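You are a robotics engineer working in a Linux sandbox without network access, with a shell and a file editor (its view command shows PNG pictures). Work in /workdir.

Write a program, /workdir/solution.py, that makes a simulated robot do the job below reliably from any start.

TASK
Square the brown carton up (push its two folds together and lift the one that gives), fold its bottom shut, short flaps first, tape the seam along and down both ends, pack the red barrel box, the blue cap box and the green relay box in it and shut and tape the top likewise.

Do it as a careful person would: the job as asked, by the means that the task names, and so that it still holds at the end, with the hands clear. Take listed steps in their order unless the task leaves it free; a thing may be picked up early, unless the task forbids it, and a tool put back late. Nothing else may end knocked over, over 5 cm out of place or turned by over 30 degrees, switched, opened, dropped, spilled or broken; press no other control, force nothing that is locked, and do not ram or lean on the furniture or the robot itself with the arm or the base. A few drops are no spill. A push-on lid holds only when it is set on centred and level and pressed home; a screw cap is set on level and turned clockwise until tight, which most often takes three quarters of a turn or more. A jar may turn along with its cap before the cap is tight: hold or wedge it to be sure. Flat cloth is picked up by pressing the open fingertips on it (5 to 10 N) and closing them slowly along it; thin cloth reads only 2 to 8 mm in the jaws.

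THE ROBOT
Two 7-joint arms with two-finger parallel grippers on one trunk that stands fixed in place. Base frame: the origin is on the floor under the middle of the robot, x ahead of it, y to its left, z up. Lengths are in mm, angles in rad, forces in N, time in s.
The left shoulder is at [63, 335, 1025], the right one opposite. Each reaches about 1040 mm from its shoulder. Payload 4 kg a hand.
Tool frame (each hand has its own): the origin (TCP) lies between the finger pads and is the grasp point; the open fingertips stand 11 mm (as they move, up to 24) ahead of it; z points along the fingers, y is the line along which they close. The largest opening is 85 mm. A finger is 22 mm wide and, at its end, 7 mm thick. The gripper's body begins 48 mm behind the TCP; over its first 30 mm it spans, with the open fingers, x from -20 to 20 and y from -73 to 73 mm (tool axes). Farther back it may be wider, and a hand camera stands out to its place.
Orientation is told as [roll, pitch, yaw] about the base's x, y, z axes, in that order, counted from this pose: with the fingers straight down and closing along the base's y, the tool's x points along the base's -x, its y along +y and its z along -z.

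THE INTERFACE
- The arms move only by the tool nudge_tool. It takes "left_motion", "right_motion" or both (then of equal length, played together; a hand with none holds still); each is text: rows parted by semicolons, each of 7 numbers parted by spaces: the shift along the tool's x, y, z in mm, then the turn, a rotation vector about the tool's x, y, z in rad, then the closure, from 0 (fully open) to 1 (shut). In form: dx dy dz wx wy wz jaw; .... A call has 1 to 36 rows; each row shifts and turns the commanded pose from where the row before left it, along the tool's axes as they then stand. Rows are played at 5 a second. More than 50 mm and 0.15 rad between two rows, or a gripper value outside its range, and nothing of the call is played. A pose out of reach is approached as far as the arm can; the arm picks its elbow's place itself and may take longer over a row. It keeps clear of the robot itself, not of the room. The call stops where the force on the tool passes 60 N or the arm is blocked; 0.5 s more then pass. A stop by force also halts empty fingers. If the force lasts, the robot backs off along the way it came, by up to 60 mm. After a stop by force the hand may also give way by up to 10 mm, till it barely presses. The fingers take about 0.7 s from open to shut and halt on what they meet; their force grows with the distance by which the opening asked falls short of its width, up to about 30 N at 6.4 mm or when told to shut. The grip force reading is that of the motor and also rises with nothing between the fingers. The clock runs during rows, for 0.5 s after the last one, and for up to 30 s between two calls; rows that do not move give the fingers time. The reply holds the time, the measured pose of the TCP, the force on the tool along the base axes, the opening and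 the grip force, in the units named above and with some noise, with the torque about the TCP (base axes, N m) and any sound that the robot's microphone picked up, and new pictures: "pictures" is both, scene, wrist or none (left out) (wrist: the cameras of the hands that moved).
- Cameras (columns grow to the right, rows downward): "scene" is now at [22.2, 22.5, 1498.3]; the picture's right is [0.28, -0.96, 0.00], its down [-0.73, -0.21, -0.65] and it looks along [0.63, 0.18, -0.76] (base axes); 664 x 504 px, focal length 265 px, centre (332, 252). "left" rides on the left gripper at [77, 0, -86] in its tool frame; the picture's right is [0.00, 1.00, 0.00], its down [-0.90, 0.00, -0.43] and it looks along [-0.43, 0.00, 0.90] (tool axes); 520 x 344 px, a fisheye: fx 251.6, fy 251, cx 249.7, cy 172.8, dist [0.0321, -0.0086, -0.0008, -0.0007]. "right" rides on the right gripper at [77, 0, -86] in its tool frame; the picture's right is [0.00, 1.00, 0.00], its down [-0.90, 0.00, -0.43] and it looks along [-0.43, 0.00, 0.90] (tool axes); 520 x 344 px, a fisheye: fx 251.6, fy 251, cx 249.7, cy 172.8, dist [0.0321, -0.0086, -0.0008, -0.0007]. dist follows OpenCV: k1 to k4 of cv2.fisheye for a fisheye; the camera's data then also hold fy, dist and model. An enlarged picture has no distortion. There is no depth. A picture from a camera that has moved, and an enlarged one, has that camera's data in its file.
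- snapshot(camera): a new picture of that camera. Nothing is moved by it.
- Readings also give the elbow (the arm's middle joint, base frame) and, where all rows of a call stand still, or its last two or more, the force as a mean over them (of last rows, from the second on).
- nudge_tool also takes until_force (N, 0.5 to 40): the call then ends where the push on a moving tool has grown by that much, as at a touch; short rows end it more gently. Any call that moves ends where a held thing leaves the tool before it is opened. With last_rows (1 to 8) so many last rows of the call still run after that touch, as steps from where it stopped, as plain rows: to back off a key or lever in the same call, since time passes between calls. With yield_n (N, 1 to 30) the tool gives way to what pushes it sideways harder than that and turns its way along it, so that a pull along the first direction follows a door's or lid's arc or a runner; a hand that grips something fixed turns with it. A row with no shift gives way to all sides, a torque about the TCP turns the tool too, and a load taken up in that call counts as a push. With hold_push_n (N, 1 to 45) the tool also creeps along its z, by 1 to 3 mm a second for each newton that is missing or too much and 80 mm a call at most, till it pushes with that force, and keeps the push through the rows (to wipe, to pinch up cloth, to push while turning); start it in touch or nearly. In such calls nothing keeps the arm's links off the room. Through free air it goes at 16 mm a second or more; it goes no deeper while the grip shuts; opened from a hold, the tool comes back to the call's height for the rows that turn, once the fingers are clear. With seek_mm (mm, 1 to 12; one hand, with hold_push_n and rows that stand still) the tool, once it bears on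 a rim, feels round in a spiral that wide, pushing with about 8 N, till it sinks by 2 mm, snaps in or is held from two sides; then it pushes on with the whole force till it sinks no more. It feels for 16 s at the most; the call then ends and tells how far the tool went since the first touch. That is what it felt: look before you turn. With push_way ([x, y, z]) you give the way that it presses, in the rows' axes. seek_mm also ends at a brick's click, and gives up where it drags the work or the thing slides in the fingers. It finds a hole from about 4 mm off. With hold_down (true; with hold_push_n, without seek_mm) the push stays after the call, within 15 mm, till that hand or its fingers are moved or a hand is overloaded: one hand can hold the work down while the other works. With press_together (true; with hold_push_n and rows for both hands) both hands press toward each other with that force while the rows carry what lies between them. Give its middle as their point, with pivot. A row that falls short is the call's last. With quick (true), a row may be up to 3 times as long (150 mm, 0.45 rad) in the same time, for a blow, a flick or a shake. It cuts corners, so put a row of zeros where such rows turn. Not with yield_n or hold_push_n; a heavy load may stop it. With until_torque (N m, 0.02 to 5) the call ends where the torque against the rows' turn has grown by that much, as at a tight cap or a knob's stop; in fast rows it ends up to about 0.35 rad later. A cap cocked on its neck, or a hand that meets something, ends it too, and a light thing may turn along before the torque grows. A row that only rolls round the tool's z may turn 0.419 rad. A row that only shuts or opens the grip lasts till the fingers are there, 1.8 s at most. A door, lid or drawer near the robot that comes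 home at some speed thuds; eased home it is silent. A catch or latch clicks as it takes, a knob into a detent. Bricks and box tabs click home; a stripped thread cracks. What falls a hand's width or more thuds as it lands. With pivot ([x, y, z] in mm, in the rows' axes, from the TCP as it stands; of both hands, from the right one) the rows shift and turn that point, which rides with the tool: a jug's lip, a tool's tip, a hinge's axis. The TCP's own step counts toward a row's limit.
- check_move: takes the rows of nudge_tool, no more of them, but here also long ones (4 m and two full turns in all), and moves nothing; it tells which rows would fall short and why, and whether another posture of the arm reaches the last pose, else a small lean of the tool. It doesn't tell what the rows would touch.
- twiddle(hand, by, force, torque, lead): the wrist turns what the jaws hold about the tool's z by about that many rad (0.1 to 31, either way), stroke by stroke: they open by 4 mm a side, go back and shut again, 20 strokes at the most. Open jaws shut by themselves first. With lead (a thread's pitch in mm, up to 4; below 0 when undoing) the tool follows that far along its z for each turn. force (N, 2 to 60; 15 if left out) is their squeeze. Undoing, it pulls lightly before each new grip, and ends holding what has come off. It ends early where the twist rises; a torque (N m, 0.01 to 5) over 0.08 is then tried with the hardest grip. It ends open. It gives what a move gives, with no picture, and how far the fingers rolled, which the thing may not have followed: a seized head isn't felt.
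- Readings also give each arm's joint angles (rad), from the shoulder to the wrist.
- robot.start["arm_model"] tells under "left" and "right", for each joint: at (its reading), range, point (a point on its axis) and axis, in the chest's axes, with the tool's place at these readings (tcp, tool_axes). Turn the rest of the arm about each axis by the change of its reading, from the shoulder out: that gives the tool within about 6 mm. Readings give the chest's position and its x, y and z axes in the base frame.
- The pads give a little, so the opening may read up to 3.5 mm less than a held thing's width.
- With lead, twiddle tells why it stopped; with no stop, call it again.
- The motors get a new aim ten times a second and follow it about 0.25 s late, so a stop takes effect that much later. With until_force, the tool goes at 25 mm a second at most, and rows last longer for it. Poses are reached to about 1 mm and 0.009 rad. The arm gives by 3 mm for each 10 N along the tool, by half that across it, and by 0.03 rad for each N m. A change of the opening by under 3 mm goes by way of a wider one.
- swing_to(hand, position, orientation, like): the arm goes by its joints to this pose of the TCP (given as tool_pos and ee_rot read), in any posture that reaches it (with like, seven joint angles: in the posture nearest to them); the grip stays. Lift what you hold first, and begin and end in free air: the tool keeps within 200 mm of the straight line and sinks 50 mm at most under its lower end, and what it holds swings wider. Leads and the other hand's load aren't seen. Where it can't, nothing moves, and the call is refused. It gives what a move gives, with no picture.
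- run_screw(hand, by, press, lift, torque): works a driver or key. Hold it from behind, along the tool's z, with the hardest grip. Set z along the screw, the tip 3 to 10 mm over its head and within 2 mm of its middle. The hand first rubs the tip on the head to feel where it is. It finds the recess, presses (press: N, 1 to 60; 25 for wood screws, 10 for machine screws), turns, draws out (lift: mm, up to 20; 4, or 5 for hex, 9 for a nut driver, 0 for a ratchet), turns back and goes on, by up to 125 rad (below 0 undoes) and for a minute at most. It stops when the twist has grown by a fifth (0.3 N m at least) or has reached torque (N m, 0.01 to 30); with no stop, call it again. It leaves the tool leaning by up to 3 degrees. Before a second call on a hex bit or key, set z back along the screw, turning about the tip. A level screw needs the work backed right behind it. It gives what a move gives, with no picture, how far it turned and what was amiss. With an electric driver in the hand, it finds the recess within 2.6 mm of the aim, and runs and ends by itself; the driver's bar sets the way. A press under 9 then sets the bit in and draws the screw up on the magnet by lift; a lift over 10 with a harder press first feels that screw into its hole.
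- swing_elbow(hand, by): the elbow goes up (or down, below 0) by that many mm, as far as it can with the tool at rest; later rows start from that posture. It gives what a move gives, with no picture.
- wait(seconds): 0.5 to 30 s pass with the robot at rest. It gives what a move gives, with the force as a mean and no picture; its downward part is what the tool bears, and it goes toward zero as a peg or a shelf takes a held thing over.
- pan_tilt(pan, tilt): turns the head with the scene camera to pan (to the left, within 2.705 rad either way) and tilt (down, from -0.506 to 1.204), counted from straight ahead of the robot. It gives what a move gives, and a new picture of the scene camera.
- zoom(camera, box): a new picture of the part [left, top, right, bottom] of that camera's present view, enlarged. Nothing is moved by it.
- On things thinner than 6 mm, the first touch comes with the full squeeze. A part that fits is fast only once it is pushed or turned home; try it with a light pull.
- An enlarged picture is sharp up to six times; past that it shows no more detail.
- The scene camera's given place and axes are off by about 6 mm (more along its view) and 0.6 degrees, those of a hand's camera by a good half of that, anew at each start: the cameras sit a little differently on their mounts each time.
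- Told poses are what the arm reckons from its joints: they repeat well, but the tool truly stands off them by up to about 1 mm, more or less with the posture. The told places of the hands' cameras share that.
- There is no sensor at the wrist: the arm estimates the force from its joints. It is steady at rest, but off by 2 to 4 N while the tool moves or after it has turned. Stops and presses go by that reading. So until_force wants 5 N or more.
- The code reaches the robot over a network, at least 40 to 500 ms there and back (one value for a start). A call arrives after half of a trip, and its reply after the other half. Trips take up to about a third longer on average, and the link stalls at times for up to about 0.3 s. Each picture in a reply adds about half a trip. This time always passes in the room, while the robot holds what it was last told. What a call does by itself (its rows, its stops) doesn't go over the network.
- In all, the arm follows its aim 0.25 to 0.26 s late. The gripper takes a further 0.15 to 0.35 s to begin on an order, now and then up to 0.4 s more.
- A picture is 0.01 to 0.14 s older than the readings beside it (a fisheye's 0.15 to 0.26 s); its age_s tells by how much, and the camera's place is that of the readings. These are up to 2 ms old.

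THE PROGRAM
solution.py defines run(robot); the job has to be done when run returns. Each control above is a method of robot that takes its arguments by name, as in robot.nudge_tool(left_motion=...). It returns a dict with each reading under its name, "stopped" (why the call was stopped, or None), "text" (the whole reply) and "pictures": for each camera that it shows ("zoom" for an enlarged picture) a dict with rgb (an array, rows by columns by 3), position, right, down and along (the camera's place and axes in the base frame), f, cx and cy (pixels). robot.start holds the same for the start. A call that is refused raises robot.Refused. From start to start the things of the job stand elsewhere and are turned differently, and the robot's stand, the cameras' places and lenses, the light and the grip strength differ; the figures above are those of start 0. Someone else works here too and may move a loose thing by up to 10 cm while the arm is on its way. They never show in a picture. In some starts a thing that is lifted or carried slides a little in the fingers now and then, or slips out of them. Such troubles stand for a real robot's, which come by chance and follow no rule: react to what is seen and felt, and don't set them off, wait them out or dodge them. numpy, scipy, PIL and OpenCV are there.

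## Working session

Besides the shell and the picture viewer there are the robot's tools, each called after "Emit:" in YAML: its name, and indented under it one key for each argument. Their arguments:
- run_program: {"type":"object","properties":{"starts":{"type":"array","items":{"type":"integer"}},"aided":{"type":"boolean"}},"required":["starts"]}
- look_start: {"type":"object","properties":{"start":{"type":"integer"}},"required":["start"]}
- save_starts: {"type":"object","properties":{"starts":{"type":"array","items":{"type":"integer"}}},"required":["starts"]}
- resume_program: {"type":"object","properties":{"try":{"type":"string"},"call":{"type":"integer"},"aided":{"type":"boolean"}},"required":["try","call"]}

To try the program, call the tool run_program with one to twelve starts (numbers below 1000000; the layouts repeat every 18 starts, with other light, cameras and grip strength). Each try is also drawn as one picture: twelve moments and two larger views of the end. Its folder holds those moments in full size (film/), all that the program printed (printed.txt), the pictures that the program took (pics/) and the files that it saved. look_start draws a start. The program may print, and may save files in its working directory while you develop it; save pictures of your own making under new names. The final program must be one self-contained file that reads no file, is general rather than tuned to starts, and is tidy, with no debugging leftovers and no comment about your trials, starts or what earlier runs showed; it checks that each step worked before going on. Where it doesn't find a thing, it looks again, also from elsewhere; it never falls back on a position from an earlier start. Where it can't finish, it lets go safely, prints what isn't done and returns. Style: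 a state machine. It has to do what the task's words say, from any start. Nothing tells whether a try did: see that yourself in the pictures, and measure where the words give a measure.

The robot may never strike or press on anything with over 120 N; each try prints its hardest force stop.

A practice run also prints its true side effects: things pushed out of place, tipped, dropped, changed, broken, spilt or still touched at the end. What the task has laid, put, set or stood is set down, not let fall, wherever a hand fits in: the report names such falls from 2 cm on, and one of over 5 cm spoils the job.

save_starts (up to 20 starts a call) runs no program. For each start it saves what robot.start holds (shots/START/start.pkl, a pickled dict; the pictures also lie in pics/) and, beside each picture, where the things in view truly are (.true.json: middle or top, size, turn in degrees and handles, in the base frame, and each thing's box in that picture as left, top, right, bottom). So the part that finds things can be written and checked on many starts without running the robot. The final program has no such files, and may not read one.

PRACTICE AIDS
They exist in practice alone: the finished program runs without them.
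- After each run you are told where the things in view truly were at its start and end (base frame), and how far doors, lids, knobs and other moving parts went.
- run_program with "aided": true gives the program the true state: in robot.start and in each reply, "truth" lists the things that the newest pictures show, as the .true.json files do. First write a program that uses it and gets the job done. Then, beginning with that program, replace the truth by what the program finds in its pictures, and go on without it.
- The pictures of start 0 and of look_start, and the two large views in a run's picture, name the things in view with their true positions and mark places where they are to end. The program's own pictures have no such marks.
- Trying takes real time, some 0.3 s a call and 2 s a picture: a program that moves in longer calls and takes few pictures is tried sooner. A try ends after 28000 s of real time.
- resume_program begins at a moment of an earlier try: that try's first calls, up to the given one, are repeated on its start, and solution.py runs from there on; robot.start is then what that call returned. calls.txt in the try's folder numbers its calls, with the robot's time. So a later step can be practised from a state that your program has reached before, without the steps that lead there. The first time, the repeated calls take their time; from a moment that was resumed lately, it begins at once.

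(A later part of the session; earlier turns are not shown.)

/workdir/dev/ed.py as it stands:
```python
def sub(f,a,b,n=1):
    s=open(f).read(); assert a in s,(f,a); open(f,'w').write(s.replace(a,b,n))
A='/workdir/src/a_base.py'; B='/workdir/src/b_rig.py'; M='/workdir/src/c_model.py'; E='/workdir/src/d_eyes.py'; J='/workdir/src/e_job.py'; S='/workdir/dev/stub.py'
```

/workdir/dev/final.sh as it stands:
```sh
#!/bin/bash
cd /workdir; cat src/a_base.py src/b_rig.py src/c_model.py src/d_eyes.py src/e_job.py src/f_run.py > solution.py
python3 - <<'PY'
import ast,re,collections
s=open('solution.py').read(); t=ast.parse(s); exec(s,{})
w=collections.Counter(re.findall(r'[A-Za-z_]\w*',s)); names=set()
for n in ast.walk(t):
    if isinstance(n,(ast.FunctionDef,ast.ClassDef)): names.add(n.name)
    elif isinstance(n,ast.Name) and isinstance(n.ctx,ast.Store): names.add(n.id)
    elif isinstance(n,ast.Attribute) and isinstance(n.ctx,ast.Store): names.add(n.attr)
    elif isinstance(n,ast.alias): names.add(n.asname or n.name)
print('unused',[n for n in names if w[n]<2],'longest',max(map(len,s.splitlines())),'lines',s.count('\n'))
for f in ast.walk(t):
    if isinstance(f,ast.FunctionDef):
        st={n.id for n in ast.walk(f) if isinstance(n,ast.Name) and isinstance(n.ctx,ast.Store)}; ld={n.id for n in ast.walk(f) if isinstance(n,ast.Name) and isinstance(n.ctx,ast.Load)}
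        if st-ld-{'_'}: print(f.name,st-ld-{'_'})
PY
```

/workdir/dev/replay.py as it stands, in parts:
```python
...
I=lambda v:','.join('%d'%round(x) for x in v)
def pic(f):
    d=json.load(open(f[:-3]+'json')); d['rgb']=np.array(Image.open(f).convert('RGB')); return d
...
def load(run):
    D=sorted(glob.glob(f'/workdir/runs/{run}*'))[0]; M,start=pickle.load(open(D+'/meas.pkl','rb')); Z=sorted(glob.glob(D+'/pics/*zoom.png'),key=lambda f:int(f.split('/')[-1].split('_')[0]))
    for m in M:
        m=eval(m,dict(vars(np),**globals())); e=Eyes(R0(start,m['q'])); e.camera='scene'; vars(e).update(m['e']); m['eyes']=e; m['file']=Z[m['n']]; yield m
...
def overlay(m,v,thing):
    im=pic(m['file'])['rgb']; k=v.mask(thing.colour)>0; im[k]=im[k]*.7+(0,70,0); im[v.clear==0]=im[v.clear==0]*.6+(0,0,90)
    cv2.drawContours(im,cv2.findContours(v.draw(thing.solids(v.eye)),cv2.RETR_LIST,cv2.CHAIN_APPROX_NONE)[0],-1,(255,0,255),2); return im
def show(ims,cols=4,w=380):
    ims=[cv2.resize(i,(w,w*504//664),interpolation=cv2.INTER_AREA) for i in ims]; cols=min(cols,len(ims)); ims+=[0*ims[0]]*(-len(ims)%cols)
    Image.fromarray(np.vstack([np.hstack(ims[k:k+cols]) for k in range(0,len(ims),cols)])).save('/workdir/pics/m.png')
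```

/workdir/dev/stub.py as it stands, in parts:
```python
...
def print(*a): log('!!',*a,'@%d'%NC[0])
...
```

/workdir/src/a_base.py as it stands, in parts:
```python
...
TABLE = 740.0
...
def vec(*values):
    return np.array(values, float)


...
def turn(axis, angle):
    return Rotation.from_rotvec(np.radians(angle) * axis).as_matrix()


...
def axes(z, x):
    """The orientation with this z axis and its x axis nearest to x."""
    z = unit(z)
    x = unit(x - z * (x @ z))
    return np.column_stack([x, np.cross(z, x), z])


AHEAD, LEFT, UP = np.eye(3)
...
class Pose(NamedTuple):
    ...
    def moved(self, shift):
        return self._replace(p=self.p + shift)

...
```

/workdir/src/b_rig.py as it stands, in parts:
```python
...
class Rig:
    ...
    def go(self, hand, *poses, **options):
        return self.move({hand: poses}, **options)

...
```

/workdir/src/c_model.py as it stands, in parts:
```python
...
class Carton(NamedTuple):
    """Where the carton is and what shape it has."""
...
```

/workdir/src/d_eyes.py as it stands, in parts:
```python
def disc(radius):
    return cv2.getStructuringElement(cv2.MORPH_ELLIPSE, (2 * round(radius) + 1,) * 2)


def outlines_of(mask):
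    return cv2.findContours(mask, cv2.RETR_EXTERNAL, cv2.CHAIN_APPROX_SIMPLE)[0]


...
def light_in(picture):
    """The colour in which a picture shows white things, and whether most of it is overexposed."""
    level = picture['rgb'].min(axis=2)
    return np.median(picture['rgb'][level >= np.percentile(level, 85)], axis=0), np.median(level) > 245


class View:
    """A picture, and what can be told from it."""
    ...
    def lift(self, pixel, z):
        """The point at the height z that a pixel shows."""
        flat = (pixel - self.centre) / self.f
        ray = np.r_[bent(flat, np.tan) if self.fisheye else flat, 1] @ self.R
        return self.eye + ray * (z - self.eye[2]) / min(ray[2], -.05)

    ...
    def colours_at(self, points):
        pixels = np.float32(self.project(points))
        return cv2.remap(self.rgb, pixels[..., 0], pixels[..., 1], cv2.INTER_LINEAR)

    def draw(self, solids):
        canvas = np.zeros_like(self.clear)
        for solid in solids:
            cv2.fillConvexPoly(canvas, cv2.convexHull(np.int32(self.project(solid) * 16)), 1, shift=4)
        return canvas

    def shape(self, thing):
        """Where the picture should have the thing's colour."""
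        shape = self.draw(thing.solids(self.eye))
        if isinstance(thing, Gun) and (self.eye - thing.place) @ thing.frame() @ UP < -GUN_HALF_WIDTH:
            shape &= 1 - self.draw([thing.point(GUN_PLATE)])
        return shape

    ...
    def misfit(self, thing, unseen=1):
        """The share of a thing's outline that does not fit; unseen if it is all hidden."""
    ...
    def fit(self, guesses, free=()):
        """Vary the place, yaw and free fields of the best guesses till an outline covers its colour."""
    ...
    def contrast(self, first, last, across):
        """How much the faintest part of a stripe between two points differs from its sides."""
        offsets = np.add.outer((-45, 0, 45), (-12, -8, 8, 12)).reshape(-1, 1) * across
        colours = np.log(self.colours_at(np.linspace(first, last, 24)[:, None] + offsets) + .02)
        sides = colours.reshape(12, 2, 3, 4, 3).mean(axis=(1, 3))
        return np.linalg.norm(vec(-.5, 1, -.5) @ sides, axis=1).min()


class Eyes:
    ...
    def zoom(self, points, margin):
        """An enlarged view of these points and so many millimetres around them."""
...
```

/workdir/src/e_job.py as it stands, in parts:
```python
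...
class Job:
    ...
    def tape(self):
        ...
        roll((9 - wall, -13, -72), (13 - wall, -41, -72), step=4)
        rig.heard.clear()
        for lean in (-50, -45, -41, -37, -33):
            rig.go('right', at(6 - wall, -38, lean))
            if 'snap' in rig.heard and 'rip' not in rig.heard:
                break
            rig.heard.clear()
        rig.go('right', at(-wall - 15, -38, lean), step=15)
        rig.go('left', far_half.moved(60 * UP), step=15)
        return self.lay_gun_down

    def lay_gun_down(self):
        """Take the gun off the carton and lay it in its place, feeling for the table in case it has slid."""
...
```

```bash
cd /workdir && ls runs/093_start4006/pics | grep -E "right.png|left.png" | tr '\n' ' '; echo; cat dev/replay.py; cat dev/legs.py; cat dev/ends.py; cat dev/mont.py
```

```text
000_left.png 000_right.png 
import sys,json,glob,pickle,numpy as np
from PIL import Image
for f in ('a_base','b_rig','c_model','d_eyes'): exec(open(f'/workdir/src/{f}.py').read())
I=lambda v:','.join('%d'%round(x) for x in v)
def pic(f):
    d=json.load(open(f[:-3]+'json')); d['rgb']=np.array(Image.open(f).convert('RGB')); return d
class R0:
    def __init__(s,start,q): s.arms={h:Arm(h,start) for h in HANDS}; s.joints=q.get; s.reply={'pictures':{}}
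def load(run):
    D=sorted(glob.glob(f'/workdir/runs/{run}*'))[0]; M,start=pickle.load(open(D+'/meas.pkl','rb')); Z=sorted(glob.glob(D+'/pics/*zoom.png'),key=lambda f:int(f.split('/')[-1].split('_')[0]))
    for m in M:
        m=eval(m,dict(vars(np),**globals())); e=Eyes(R0(start,m['q'])); e.camera='scene'; vars(e).update(m['e']); m['eyes']=e; m['file']=Z[m['n']]; yield m
def view(m): e=m['eyes']; return e.screened(View(pic(m['file']),(e.white,False) if hasattr(e,'white') and not isinstance(e.white,dict) else (e.white[e.camera],'2016' in m['file'] and e.camera=='scene') if hasattr(e,'white') else e.light[e.camera],e.offset*(e.camera=='scene')),m['g'][0].colour)
def overlay(m,v,thing):
    im=pic(m['file'])['rgb']; k=v.mask(thing.colour)>0; im[k]=im[k]*.7+(0,70,0); im[v.clear==0]=im[v.clear==0]*.6+(0,0,90)
    cv2.drawContours(im,cv2.findContours(v.draw(thing.solids(v.eye)),cv2.RETR_LIST,cv2.CHAIN_APPROX_NONE)[0],-1,(255,0,255),2); return im
def show(ims,cols=4,w=380):
    ims=[cv2.resize(i,(w,w*504//664),interpolation=cv2.INTER_AREA) for i in ims]; cols=min(cols,len(ims)); ims+=[0*ims[0]]*(-len(ims)%cols)
    Image.fromarray(np.vstack([np.hstack(ims[k:k+cols]) for k in range(0,len(ims),cols)])).save('/workdir/pics/m.png')
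"""end walls rectified to scale (1 px = 1 mm): bottom near, bottom far, top near, top far; tick = 50 mm under the edge"""
exec(open('/workdir/dev/replay.py').read())
ims=[]
def wall(v,c,sign):
    end=HALF_LENGTH+SKIN; ys=np.arange(-80,80.); zs=np.arange(10,-100.,-1)
    P=c.top(sign*end,0,0)+zs[:,None,None]*UP+ys[None,:,None]*(c.frame()@LEFT)
    im=v.colours_at(P); ref=np.median(im[25:85,np.r_[20:45,115:140]],axis=(0,1))
    im=np.uint8(np.clip(128+330*np.log((im+.01)/(ref+.01)),0,255)); im[60,:14]=im[60,-14:]=(255,255,0); im[:,0]=0; im[0]=0; return im
for D in sorted(glob.glob('/workdir/runs/%s*'%sys.argv[1])):
    Z=sorted(glob.glob(D+'/pics/*zoom.png'),key=lambda f:int(f.split('/')[-1].split('_')[0])); J=[json.load(open(f[:-3]+'json')) for f in Z]
    far=[k for k,j in enumerate(J) if j['position'][2]<1200 and j['along'][1]>.1 and j['along'][0]<-.25 and j['along'][2]<-.75 and J[k-1]['position'][2]>1300 and j['position'][1]>-200]
    row=[]
    for k,stance in zip([far[0],far[-1]] if len(far)>1 else far,('inverted','upright')):
        p=pic(Z[k]); h=View(p,white_of(p)); p=pic(Z[k-1]); s=View(p,white_of(p))
        a=np.degrees(np.arctan2(h.R[0][1],h.R[0][0]))+90
        c=s.fit([Carton(stance,vec(*(h.eye-turn(UP,a)@vec(190,-32,0))[:2],TABLE),a,0,90,90)])
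        c2=c._replace(place=vec(*(h.eye-turn(UP,a)@vec(190,-32,0))[:2],TABLE),yaw=a)
        row+=[wall(s,c,-1),wall(h,c2 if distance(c,c2)<25 else c,1)]
    row+=[np.zeros((110,160,3),np.uint8)]*(4-len(row)); row=np.hstack(row+[np.zeros((110,20,3),np.uint8)]); cv2.putText(row,D.split('start')[-1],(2,104),0,.45,(255,255,0),1); ims.append(row)
ims+=[0*ims[0]]*(len(ims)%2)
Image.fromarray(np.vstack([np.hstack(ims[k:k+2]) for k in range(0,len(ims),2)])).save('/workdir/pics/m.png')
"""montage of the tape inspections (bottom near, bottom far, top near, top far) of each try of a run"""
import sys,glob,json,numpy as np,cv2
from PIL import Image
ims=[]
for D in sorted(glob.glob('/workdir/runs/%s*'%sys.argv[1])):
    Z=sorted(glob.glob(D+'/pics/*zoom.png'),key=lambda f:int(f.split('/')[-1].split('_')[0])); J=[json.load(open(f[:-3]+'json')) for f in Z]
    far=[k for k,j in enumerate(J) if j['position'][2]<1200 and j['along'][1]>.1 and j['along'][0]<-.25 and j['along'][2]<-.75 and J[k-1]['position'][2]>1300 and j['position'][1]>-200]
    pick=[far[0],far[-1]] if len(far)>1 else far
    row=[]
    for k in pick:
        for i in (k-1,k):
            im=cv2.resize(np.array(Image.open(Z[i]).convert('RGB')),(170,129),interpolation=cv2.INTER_AREA); im=np.uint8(255*(im/255.)**.7); row.append(im)
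    row+=[np.zeros((129,170,3),np.uint8)]*(4-len(row)); row=np.hstack(row); cv2.putText(row,D.split('start')[-1]+' n%d'%len(far),(2,12),0,.45,(255,255,0),1); ims.append(row)
ims+=[0*ims[0]]*(len(ims)%2)
Image.fromarray(np.vstack([np.hstack(ims[k:k+2]) for k in range(0,len(ims),2)])).save('/workdir/pics/m.png')
import sys,glob
from PIL import Image, ImageDraw
def mont(files,out,cols=3,w=None):
    ims=[Image.open(f).convert('RGB') for f in files]
    if w: ims=[i.resize((w,int(i.height*w/i.width)),Image.LANCZOS) for i in ims]
    W=max(i.width for i in ims); rows=[ims[k:k+cols] for k in range(0,len(ims),cols)]
    Hs=[max(i.height for i in r) for r in rows]
    M=Image.new('RGB',(W*min(cols,len(ims)),sum(Hs))); d=ImageDraw.Draw(M)
    for k,(i,f) in enumerate(zip(ims,files)):
        x,y=(k%cols)*W,sum(Hs[:k//cols]); M.paste(i,(x,y)); d.rectangle([x,y,x+95,y+12],fill='black'); d.text((x+2,y),f.split('/')[-1][:-4],fill='yellow')
    M.save(out)
if __name__=='__main__':
    cols=int(sys.argv[1]); w=int(sys.argv[2]); mont(sys.argv[3:],'/workdir/pics/m.png',cols,w or None)
```

```bash
cd /workdir && sed -i 's/View(p,white_of(p))/View(p,light_in(p),np.zeros(6))/g' dev/legs.py && cat > dev/far.py <<'EOF'
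"""all far-leg inspections of one try"""
import sys,glob,json,numpy as np,cv2
from PIL import Image
D=sorted(glob.glob('/workdir/runs/%s*'%sys.argv[1]))[0]
Z=sorted(glob.glob(D+'/pics/*zoom.png'),key=lambda f:int(f.split('/')[-1].split('_')[0])); J=[json.load(open(f[:-3]+'json')) for f in Z]
far=[k for k,j in enumerate(J) if j['position'][2]<1200 and j['along'][1]>.1 and j['along'][0]<-.25 and j['along'][2]<-.75 and J[k-1]['position'][2]>1300 and j['position'][1]>-200]
print([Z[k].split('/')[-1] for k in far]); 
for k in far: print(np.round(J[k]['position']),np.round(J[k]['along'],2))
ims=[]
for k in far:
    for i in (k-1,k):
        im=cv2.resize(np.array(Image.open(Z[i]).convert('RGB')),(340,258),interpolation=cv2.INTER_AREA); ims.append(np.uint8(255*(im/255.)**.7))
ims+=[0*ims[0]]*(-len(ims)%4)
Image.fromarray(np.vstack([np.hstack(ims[k:k+4]) for k in range(0,len(ims),4)])).save('/workdir/pics/m.png')
EOF
python3 dev/far.py 093_start4006
```

```text
['265_zoom.png', '333_zoom.png', '420_zoom.png', '488_zoom.png', '574_zoom.png', '641_zoom.png', '727_zoom.png']
[ 767. -126. 1039.] [-0.41  0.36 -0.84]
[ 770. -124. 1039.] [-0.42  0.35 -0.84]
[ 761. -135. 1039.] [-0.4   0.37 -0.84]
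[ 765. -131. 1039.] [-0.41  0.36 -0.84]
[ 762. -135. 1039.] [-0.4   0.37 -0.84]
[ 764. -132. 1040.] [-0.41  0.35 -0.84]
[ 762. -134. 1038.] [-0.4   0.37 -0.84]
```

View /workdir/pics/m.png

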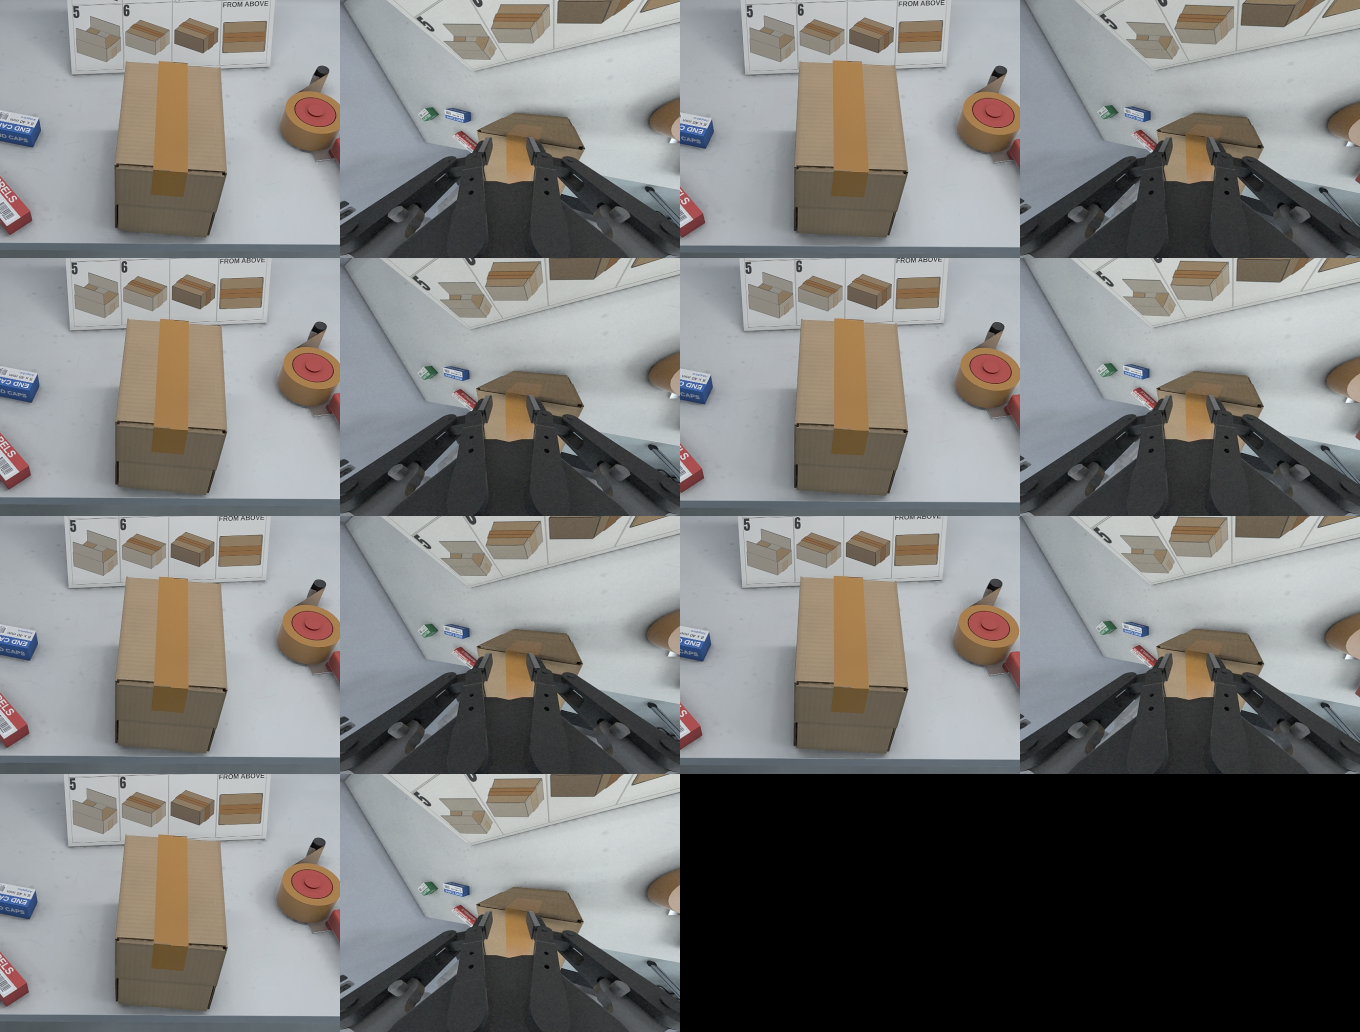

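```bash
cd /workdir && python3 - <<'EOF'
from PIL import Image
import numpy as np,cv2
ims=[]
for n in (265,333,420,727):
    im=np.array(Image.open(f'runs/093_start4006/pics/{n}_zoom.png').convert('RGB')); H,W=im.shape[:2]
    c=im[int(H*.40):int(H*.68),int(W*.38):int(W*.74)]
    c=cv2.resize(c,None,fx=660/c.shape[1],fy=660/c.shape[1],interpolation=cv2.INTER_CUBIC); ims.append(np.uint8(255*np.clip(c/255.*1.6,0,1)**.8))
print(H,W)
Image.fromarray(np.vstack([np.hstack(ims[:2]),np.hstack(ims[2:])])).save('pics/m.png')
EOF
```

```text
520 520
```

View /workdir/pics/m.png

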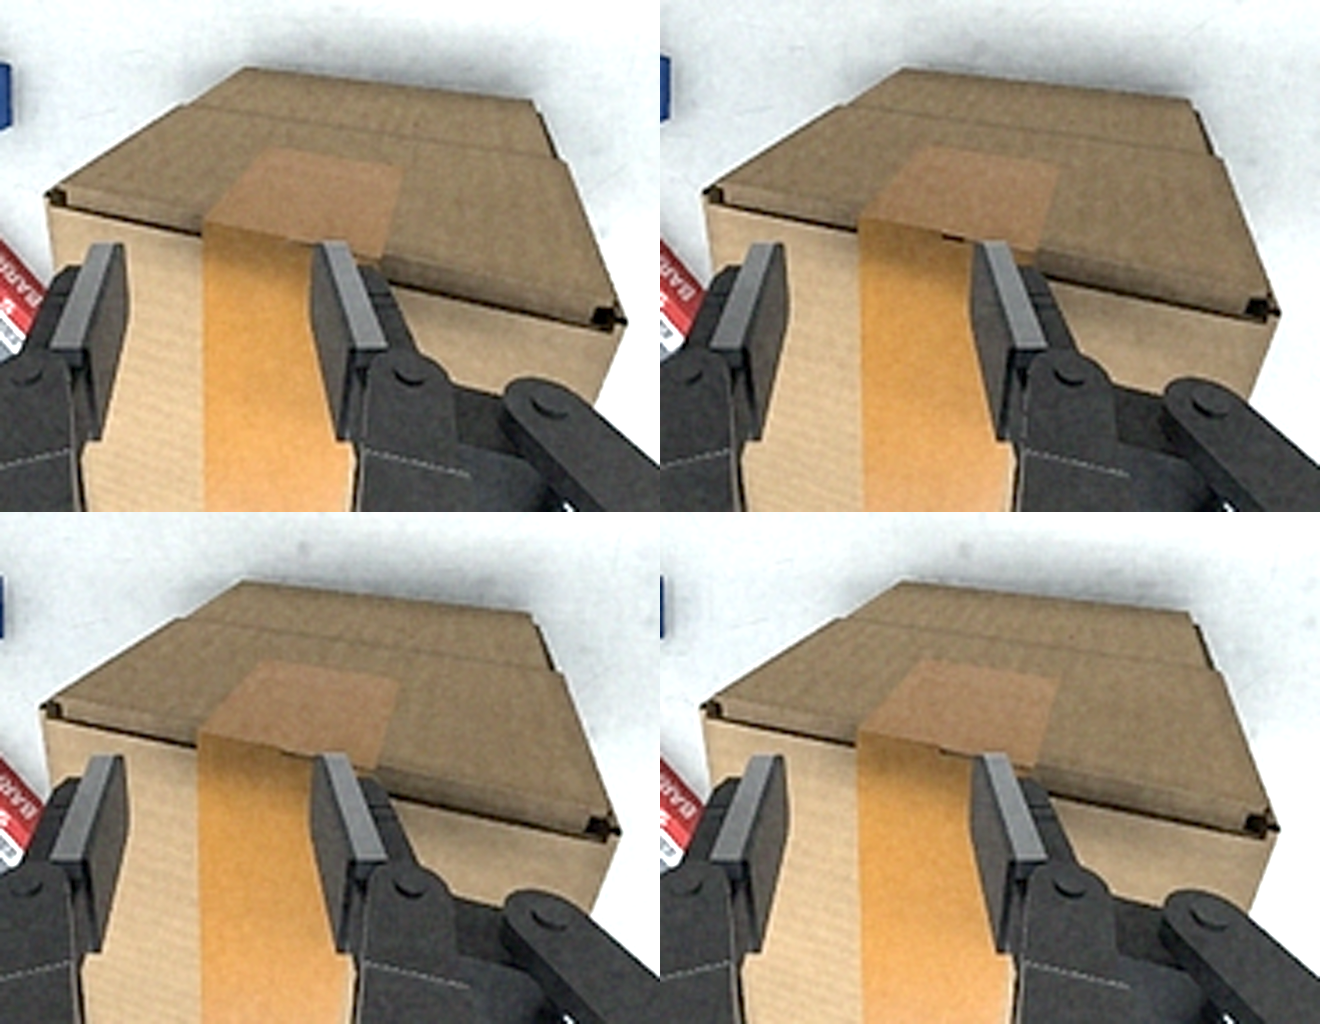

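```bash
cd /workdir && cat > dev/farstat.py <<'EOF'
exec(open('/workdir/dev/replay.py').read())
import multiprocessing as mp
def one(D):
    out=[]
    Z=sorted(glob.glob(D+'/pics/*zoom.png'),key=lambda f:int(f.split('/')[-1].split('_')[0]))
    try: J=[json.load(open(f[:-3]+'json')) for f in Z]
    except Exception: return out
    far=[k for k,j in enumerate(J) if j['position'][2]<1200 and j['along'][1]>.1 and j['along'][0]<-.25 and j['along'][2]<-.75 and J[k-1]['position'][2]>1300 and j['position'][1]>-200]
    st=glob.glob(D+'/pics/000_right.png')
    for k in far:
        p=pic(Z[k]); h=View(p,light_in(pic(st[0]) if st else p),np.zeros(6))
        a=np.degrees(np.arctan2(h.R[0][1],h.R[0][0]))+90
        F=turn(UP,a); R=F@axes(vec(0,.4,-1),AHEAD); tcp=h.eye-R@vec(77,0,-86); edge=tcp-45*UP
        ys=np.arange(-80,80.); zs=np.arange(10,-100.,-1)
        P=edge+zs[:,None,None]*UP+ys[None,:,None]*(F@LEFT)
        out.append(dict(f=Z[k],wall=h.colours_at(P),c=h.contrast(edge-15*UP,edge-48*UP,F@LEFT),neg=h.contrast(edge-72*UP,edge-98*UP,F@LEFT),edge=edge,a=a))
    return out
if __name__=='__main__':
    Ds=[d for d in sorted(glob.glob('/workdir/runs/*')) if int(d.split('/')[-1][:3])>=55]
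    R=sum(mp.Pool(8).map(one,Ds),[]); pickle.dump(R,open('/workdir/dev/far.pkl','wb')); print(len(R))
    for r in sorted(R,key=lambda r:r['c'])[:50]: print(r['f'].split('/')[3],r['f'].split('/')[-1][:4],'%.3f neg %.3f'%(r['c'],r['neg']),I(r['edge']))
    print(np.percentile([r['neg'] for r in R],[50,90,99,100]))
EOF
python3 dev/farstat.py
```

```text
181
089_start2016 861_ 0.003 neg 0.001 629,-51,914
089_start2016 1077 0.006 neg 0.001 630,-48,914
089_start2016 1206 0.008 neg 0.006 628,-53,915
062_start207 576_ 0.009 neg 0.069 579,-71,840
074_start2019 574_ 0.013 neg 0.127 584,-73,840
089_start2016 541_ 0.015 neg 0.004 626,-54,915
089_start2016 969_ 0.016 neg 0.003 629,-50,914
089_start2016 755_ 0.025 neg 0.006 628,-53,914
089_start2016 648_ 0.033 neg 0.003 627,-55,913
062_start204 538_ 0.117 neg 0.110 585,-72,840
057_start108 514_ 0.119 neg 0.140 633,-47,840
062_start201 529_ 0.119 neg 0.125 586,-72,838
064_start1025 533_ 0.120 neg 0.099 586,-73,840
073_start2008 533_ 0.120 neg 0.131 685,-102,840
093_start4001 267_ 0.120 neg 0.014 532,-51,914
057_start112 526_ 0.121 neg 0.111 586,-73,839
073_start2007 540_ 0.121 neg 0.112 587,-71,840
060_start119 788_ 0.121 neg 0.109 589,-33,839
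093_start4004 555_ 0.122 neg 0.113 537,-19,840
064_start1024 667_ 0.123 neg 0.117 582,-72,839
062_start213 530_ 0.123 neg 0.104 582,-74,840
073_start2009 549_ 0.123 neg 0.113 586,-33,840
073_start2001 572_ 0.124 neg 0.118 585,-70,839
073_start2000 539_ 0.124 neg 0.121 633,-50,840
063_start1019 521_ 0.124 neg 0.120 587,-34,840
059_start119 725_ 0.124 neg 0.117 589,-36,840
063_start1008 520_ 0.125 neg 0.138 637,-47,839
062_start211 523_ 0.125 neg 0.127 584,-71,840
057_start125 524_ 0.126 neg 0.112 585,-71,840
093_start4005 547_ 0.126 neg 0.117 582,-71,841
073_start2010 533_ 0.126 neg 0.131 587,-73,840
062_start210 530_ 0.127 neg 0.117 583,-70,840
057_start118 526_ 0.127 neg 0.124 680,-108,840
063_start1010 519_ 0.127 neg 0.149 638,-50,840
057_start109 539_ 0.128 neg 0.113 532,-59,839
074_start2014 536_ 0.128 neg 0.114 584,-71,840
062_start200 522_ 0.129 neg 0.133 633,-45,839
093_start4002 545_ 0.129 neg 0.117 582,-71,840
063_start1015 544_ 0.130 neg 0.110 479,-41,839
074_start2032 533_ 0.130 neg 0.116 585,-74,840
073_start2011 529_ 0.131 neg 0.118 589,-72,839
063_start1012 533_ 0.131 neg 0.113 587,-73,840
057_start123 555_ 0.131 neg 0.123 585,-70,840
074_start2015 533_ 0.131 neg 0.124 584,-67,839
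063_start1014 544_ 0.132 neg 0.115 583,-73,839
062_start209 553_ 0.132 neg 0.129 585,-32,840
057_start108 254_ 0.132 neg 0.004 637,-39,914
073_start2002 538_ 0.132 neg 0.124 588,-73,839
064_start1027 543_ 0.132 neg 0.112 533,-59,840
062_start207 668_ 0.133 neg 0.126 588,-76,840
[0.0166062  0.12652838 0.14180379 0.15418428]
```

```bash
cd /workdir && python3 - <<'EOF'
import pickle
R=pickle.load(open('dev/far.pkl','rb'))
print([round(float(r['c']),3) for r in R if '4006' in r['f']])
EOF
cat src/c_model.py | sed -n 1,175p; sed -n 20,40p runs/093_start4006/calls.txt | cut -c1-150; sed -n 245,270p runs/093_start4006/calls.txt | cut -c1-150
```

```text
[0.142, 0.15, 0.15, 0.161, 0.152, 0.151, 0.148]


def corners(xs, ys, zs):
    return np.array(list(itertools.product(xs, ys, zs)), float)


def beyond(thing, half_sizes, point):
    """The level way from a thing's outline to a point; zero if the point is within it."""
    frame, half = turn(UP, thing.yaw), vec(*half_sizes[:2], np.inf)
    local = (point - thing.place) @ frame
    return frame @ (local - np.clip(local, -half, half))


class Carton(NamedTuple):
    """Where the carton is and what shape it has."""
    stance: str  # lying, inverted (bottom up), on end or upright
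    place: np.ndarray  # the middle of the side that it rests on
    yaw: float  # the direction of its long walls
    shear: float = 0  # how far the tube is from square
    short: float = 0  # how far the upper short flaps are folded
    long: float = 0  # how far the upper long flaps are folded

    colour, name = 'brown', 'carton'

    def heading(self):
        """How far it is turned from facing the robot, ready to be tumbled."""
        return self.yaw - 90 * (self.stance == 'lying')

    def extent(self):
        """Its half sizes ahead, to the left and downward, ready to be tumbled."""
        length, width, tube = HALF_LENGTH + SKIN, HALF_WIDTH + SKIN, LONG_HINGE + FLAP
        return vec(*{'lying': (tube, length, width),
                     'inverted': (length, width, tube),
                     'on end': (LONG_HINGE + SKIN, width, length),
                     'upright': (length, width, LONG_HINGE + SKIN)}[self.stance])

    def frame(self):
        return turn(UP, self.yaw)

    def across(self):
        return vec(sind(self.shear), cosd(self.shear), 0)

    def point(self, x, y, z):
        """A point given along, across and up from the middle of the tube."""
        return self.place + self.frame() @ vec(x, y, z + self.extent()[2])

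    def top(self, x, y, z):
        """A point given along, across and up from the middle of the upper seam."""
        return self.point(x, y, LONG_HINGE + SKIN + z)

    def seam(self):
        """The ends of the upper seam or, on end, of the near one, and the way across it."""
        ends = [self.top(x, 0, 0) for x in (-100, 100)]
        if self.stance == 'on end':
            ends = [self.point(-LONG_HINGE - SKIN, 0, z) for z in (-80, 90)]
        return *ends, self.frame() @ LEFT

    def beyond(self, point):
        return beyond(self, (HALF_LENGTH, HALF_WIDTH), point)

    def toward(self, other, t):
        return Carton(self.stance, *(a + (b - a) * t for a, b in zip(self[1:], other[1:])))

    def solids(self, eye):
        if self.stance == 'lying':
            wall = corners((1 - FOLD, FOLD - 1), (1 - LONG_HINGE - FLAP, LONG_HINGE + FLAP - 1), (1, 6))
            parts = [np.vstack([wall, wall + SHORT_WALL * vec(-sind(self.shear), 0, cosd(self.shear))])]
        elif self.stance == 'on end':
            ahead, left, down = self.extent()
            parts = [corners((-ahead, LONG_HINGE + FLAP - 2), (-left, left), (0, 2 * down))]
        else:
            along, across = (HALF_LENGTH + SKIN) * AHEAD, (HALF_WIDTH + SKIN) * self.across()
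            middle = self.extent()[2]
            parts = [corners((-1, 1), (-1, 1), (0, middle + LONG_HINGE)) @ (along, across, UP)]
            for out, edge, hinge, angle in ((along, across, SHORT_HINGE, self.short),
                                            (across, along, LONG_HINGE, self.long)):
                for wall in (out, -out):
                    flap = UP * cosd(angle) - unit(wall) * sind(angle)
                    parts.append(corners((-.98, .98), (0, FLAP), (1,))
                                 @ (edge, flap, wall + UP * (middle + hinge)))
        return [self.place + part @ self.frame().T for part in parts]


class Box(NamedTuple):
    """One of the boxes to be packed."""
    colour: str
    place: np.ndarray  # the middle of the side that it rests on
    yaw: float
    roll: float = 0  # about its length, from lying label up

    @property
    def name(self):
        return f'{self.colour} box'

    def on_each_side(self):
        return [self._replace(roll=(self.roll + roll) % 360) for roll in range(0, 360, 90)]

    def grasp(self):
        return Pose(self.place + BOX_GRIP * UP, turn(UP, 38 + wrap(self.yaw - 38, 180)) @ BOX_HAND, .2)

    def size(self):
        """Its length, width and height as it lies."""
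        return np.abs(turn(AHEAD, self.roll) @ BOXES[self.colour])

    def beyond(self, point):
        return beyond(self, self.size() / 2, point)

    def solids(self, eye):
        """Its coloured faces that are in view: the sides and a band of the label."""
        R = turn(UP, self.yaw) @ turn(AHEAD, self.roll)
        centre, both = self.place + UP * self.size()[2] / 2, (-.5, .5)
        faces = [(UP, corners(both, (.08, .5), (.5,))), (-UP, corners(both, both, (-.5,)))]
        for side in both:
            faces += [(side * AHEAD, corners((side,), both, both)), (side * LEFT, corners(both, (side,), both))]
        faces = [(R @ normal, centre + face * BOXES[self.colour] @ R.T) for normal, face in faces]
        return [face for normal, face in faces if normal @ (eye - face[0]) > 0]


class Gun(NamedTuple):
    """The tape gun, with its lowest point on the table."""
    place: np.ndarray
    yaw: float
    roll: float = 0  # about its length, from lying hub up
    pitch: float = 0  # how far its handle is raised

    colour, name = 'orange and red', 'tape gun'
    # The roll, the strip of tape and the handle.
    PARTS = (GUN_ROLL + [(ROLL_RADIUS * cosd(a), ROLL_RADIUS * sind(a), z)
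                         for a in range(0, 360, 15) for z in (-27, 20)],
             np.array([(x, y, z) for x, y in ((65, 29), (145, -40), (141, -63)) for z in (-27, 20)]),
             corners((-152, -30), (-26, -8), (-17, 13)))
    HULL = np.vstack([*PARTS, GUN_PLATE])

    def on_each_side(self):
        """The ways in which it can rest by itself, the nearest first."""
        rests = sorted(GUN_RESTS, key=lambda rest: abs(wrap(rest[0] - self.roll)))
        return [Gun(self.place, self.yaw, *rest) for rest in rests]

    def frame(self):
        return Rotation.from_euler('ZYX', (self.yaw, self.pitch, self.roll), degrees=True).as_matrix()

    def point(self, offset):
        frame = self.frame()
        return self.place - UP * np.min(self.HULL @ frame[2]) + offset @ frame.T

    def solids(self, eye):
        return [self.point(part) for part in self.PARTS]
20 38.4 s zoom
21 38.6 s zoom
22 41.7 s swing_to
23 43.3 s nudge_tool
24 46.3 s swing_to
25 47.7 s nudge_tool
26 47.8 s zoom
27 49.0 s pan_tilt
28 49.2 s zoom
29 49.7 s zoom
30 49.9 s zoom
31 51.0 s pan_tilt
32 51.2 s zoom
33 51.7 s zoom
34 53.0 s pan_tilt
35 53.2 s zoom
36 53.6 s zoom
37 54.9 s pan_tilt
38 55.0 s zoom
39 55.4 s zoom
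40 55.7 s zoom
245 565.5 s nudge_tool
246 568.6 s nudge_tool
247 568.7 s zoom
248 572.2 s nudge_tool
249 572.3 s zoom
250 574.1 s nudge_tool
251 574.2 s zoom
252 576.5 s nudge_tool
253 576.6 s zoom
254 579.8 s nudge_tool
255 587.8 s nudge_tool
256 590.2 s swing_elbow
257 592.5 s nudge_tool
258 592.5 s zoom
259 598.0 s nudge_tool
260 599.2 s nudge_tool
261 602.6 s nudge_tool
262 606.6 s nudge_tool
263 610.2 s nudge_tool
264 613.2 s nudge_tool
265 613.3 s zoom
266 621.1 s nudge_tool
267 624.9 s nudge_tool
268 627.9 s nudge_tool
269 629.1 s nudge_tool
270 629.9 s nudge_tool
```

```bash
cd /workdir && cat dev/build.sh; cat dev/logs.py; ls dev
```

```text
#!/bin/bash
# build.sh [RUN STATE [nth]] : development build, optionally resuming at a saved state
cd /workdir; cat src/a_base.py src/b_rig.py src/c_model.py src/d_eyes.py src/e_job.py dev/stub.py dev/main.py $EXTRA > solution.py
python3 - "$@" <<'PY'
import sys,glob,pickle
r=None
if len(sys.argv)>2:
    d=sorted(glob.glob('runs/%s*'%sys.argv[1]))[0]; S=[s for s in pickle.load(open(d+'/saved.pkl','rb')) if s[1]==sys.argv[2]][int(sys.argv[3]) if len(sys.argv)>3 else 0]; r=pickle.dumps(S); print(d,'call',S[0])
open('solution.py','a').write('RESUME=%r\n'%r)
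PY
import sys,glob,re
R=sorted(glob.glob('/workdir/runs/*')); pre=sys.argv[1] if len(sys.argv)>1 else R[-1].split('/')[-1][:3]
AB=dict(survey='sv',lay_out='lo',square='sq',check_stance='cs',true_up='tu',fold_short='fs',turn_to_tape='tt',fold_long='fl',take_gun='tg',tape='T',lay_gun_down='lg',inspect_tape='it',turn_over='to',turn_to_pack='tp',take_box='tb',pack_box='pb',fetch_gun='fg',recover='rec',make_room='mr')
for d in R:
    if not d.split('/')[-1].startswith(pre): continue
    out=[]
    for l in open(d+'/log.txt'):
        w=l.split()
        if w[0]=='==': out.append(AB.get(w[1],w[1]))
        elif len(sys.argv)<3 and (re.fullmatch(r'H\d',w[0]) or w[0]=='!!' and w[2]=='stopped' or w[:3]==['SEE','m','lying'] and len(out)==1): pass
        elif w[0] not in('see','cal') or len(sys.argv)>2: out.append(' '.join(w) if len(w)==1 else '['+' '.join(w).replace('stopped in ','').replace('the force on the tool','F').replace(' hand','')[:90]+']')
    print(d.split('/')[-1],' '.join(out).replace('sv lo lo sq cs tu tu fs tt fl tg T','A').replace('to cs to cs tp tb pb tb pb mr tb pb tb fs tt fl tg T','B')[:9999 if len(sys.argv)>2 else 1300])
build.sh
e1.py
e_tape.py
ed.py
ends.py
expo.py
fake.py
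far.pkl
far.py
farstat.py
final.sh
kin.py
legs.py
lib.py
logs.py
main.py
mont.py
old_job.py
probe.py
replay.py
show.sh
sim.py
steps.py
stub.py
t1.py
t_fit.py
t_mask.py
tr.sh
vis.py
x_064.py
x_d.py
x_edge.py
x_free.py
x_g.py
x_h.py
x_look.py
x_sq.py
x_stop.py
x_tape.py
```

```bash
cd /workdir && ls runs/093_start4006/pics | grep png | awk -F_ '$1>=190 && $1<=270' | tr '\n' ' '; cat dev/main.py
```

```text
197_zoom.png 198_zoom.png 199_zoom.png 200_zoom.png 205_zoom.png 208_zoom.png 210_zoom.png 211_zoom.png 218_zoom.png 220_zoom.png 222_zoom.png 224_zoom.png 230_zoom.png 238_zoom.png 258_zoom.png 259_zoom.png 260_zoom.png 261_zoom.png 265_zoom.png 268_zoom.png 269_zoom.png 270_zoom.png 

def run(robot):
    robot.start.setdefault('pictures',{}); job=Job(robot); state=job.survey
    if RESUME:
        n,name,r=pickle.loads(RESUME); NC[0]=n; d,e,job.rig.held,jaw=eval(r,dict(vars(np),**globals())); vars(job).update(d); vars(job.eyes).update(e); state=getattr(job,name); job.eyes.turn_head(0)
        for h in HANDS: job.rig.aim[h]=job.rig.aim[h].gripping(jaw[h])
    job.run(state)
```

```bash
cd /workdir && python3 - <<'EOF'
exec(open('dev/replay.py').read())
D='runs/093_start4006/pics/'
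L=light_in(pic(D+'043_scene.png'))
def V(n): return View(pic(D+'%03d_zoom.png'%n),L,np.zeros(6))
v=V(36); print(v.f)
flat=Carton('inverted',vec(575,-85,TABLE),-7,0,90,55)
mask=cv2.dilate(v.mask('brown'),disc(2))
patches=[np.array([v.lift(p,TABLE+80) for p in cv2.convexHull(o)[:,0]]) for o in outlines_of(mask)]
dr=[p for p in patches if p[:,0].min()>600]; print(len(dr))
ims=[]
for n,long in ((205,55),(208,55),(258,45),(258,55),(258,65),(258,90),(268,55),(268,90)):
    v=V(n); v.clear=1-cv2.dilate(v.draw(dr),disc(2))
    c=v.fit([flat._replace(long=long)],('shear','long')); print(n,long,I(c.place),np.round(c[2:],1),round(v.misfit(c),3))
    ims.append(overlay({'file':D+'%03d_zoom.png'%n},v,c))
show(ims,4,340)
EOF
```

```text
810.4
9
205 55 577,-71,740 [-6.8 -3.6 90.  58.8] 0.054
208 55 583,-82,740 [-6.9 -2.1 90.  53.9] 0.076
258 45 586,-75,740 [-3.9  1.8 90.  10.6] 0.064
258 55 587,-75,740 [-4.   0.5 90.  10.2] 0.069
258 65 585,-76,740 [-4.6  0.7 90.  86.3] 0.038
258 90 585,-76,740 [-4.5  0.8 90.  86.3] 0.038
268 55 586,-76,740 [-4.8  1.6 90.  10.4] 0.064
268 90 585,-76,740 [-4.5  0.5 90.  86.5] 0.038
```

View /workdir/pics/m.png

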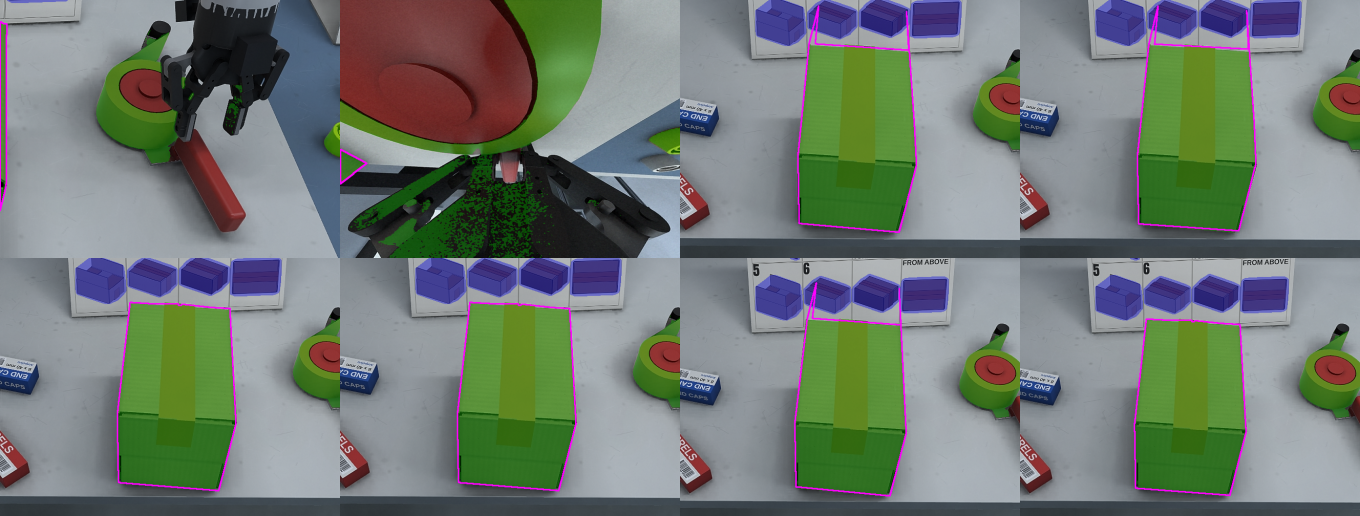

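```bash
cd /workdir && python3 - <<'EOF'
exec(open('dev/ed.py').read())
sub(J,"""        rig.go('left', far_half.moved(60 * UP), step=15)
        return self.lay_gun_down
""","""        rig.go('left', far_half.moved(60 * UP), step=15)
        self.carton = carton._replace(long=90)
        return self.lay_gun_down
""")
EOF
dev/final.sh; python3 dev/legs.py 093; cp pics/m.png pics/legs.png; python3 dev/ends.py 093
```

```text
unused [] longest 120 lines 1578
```

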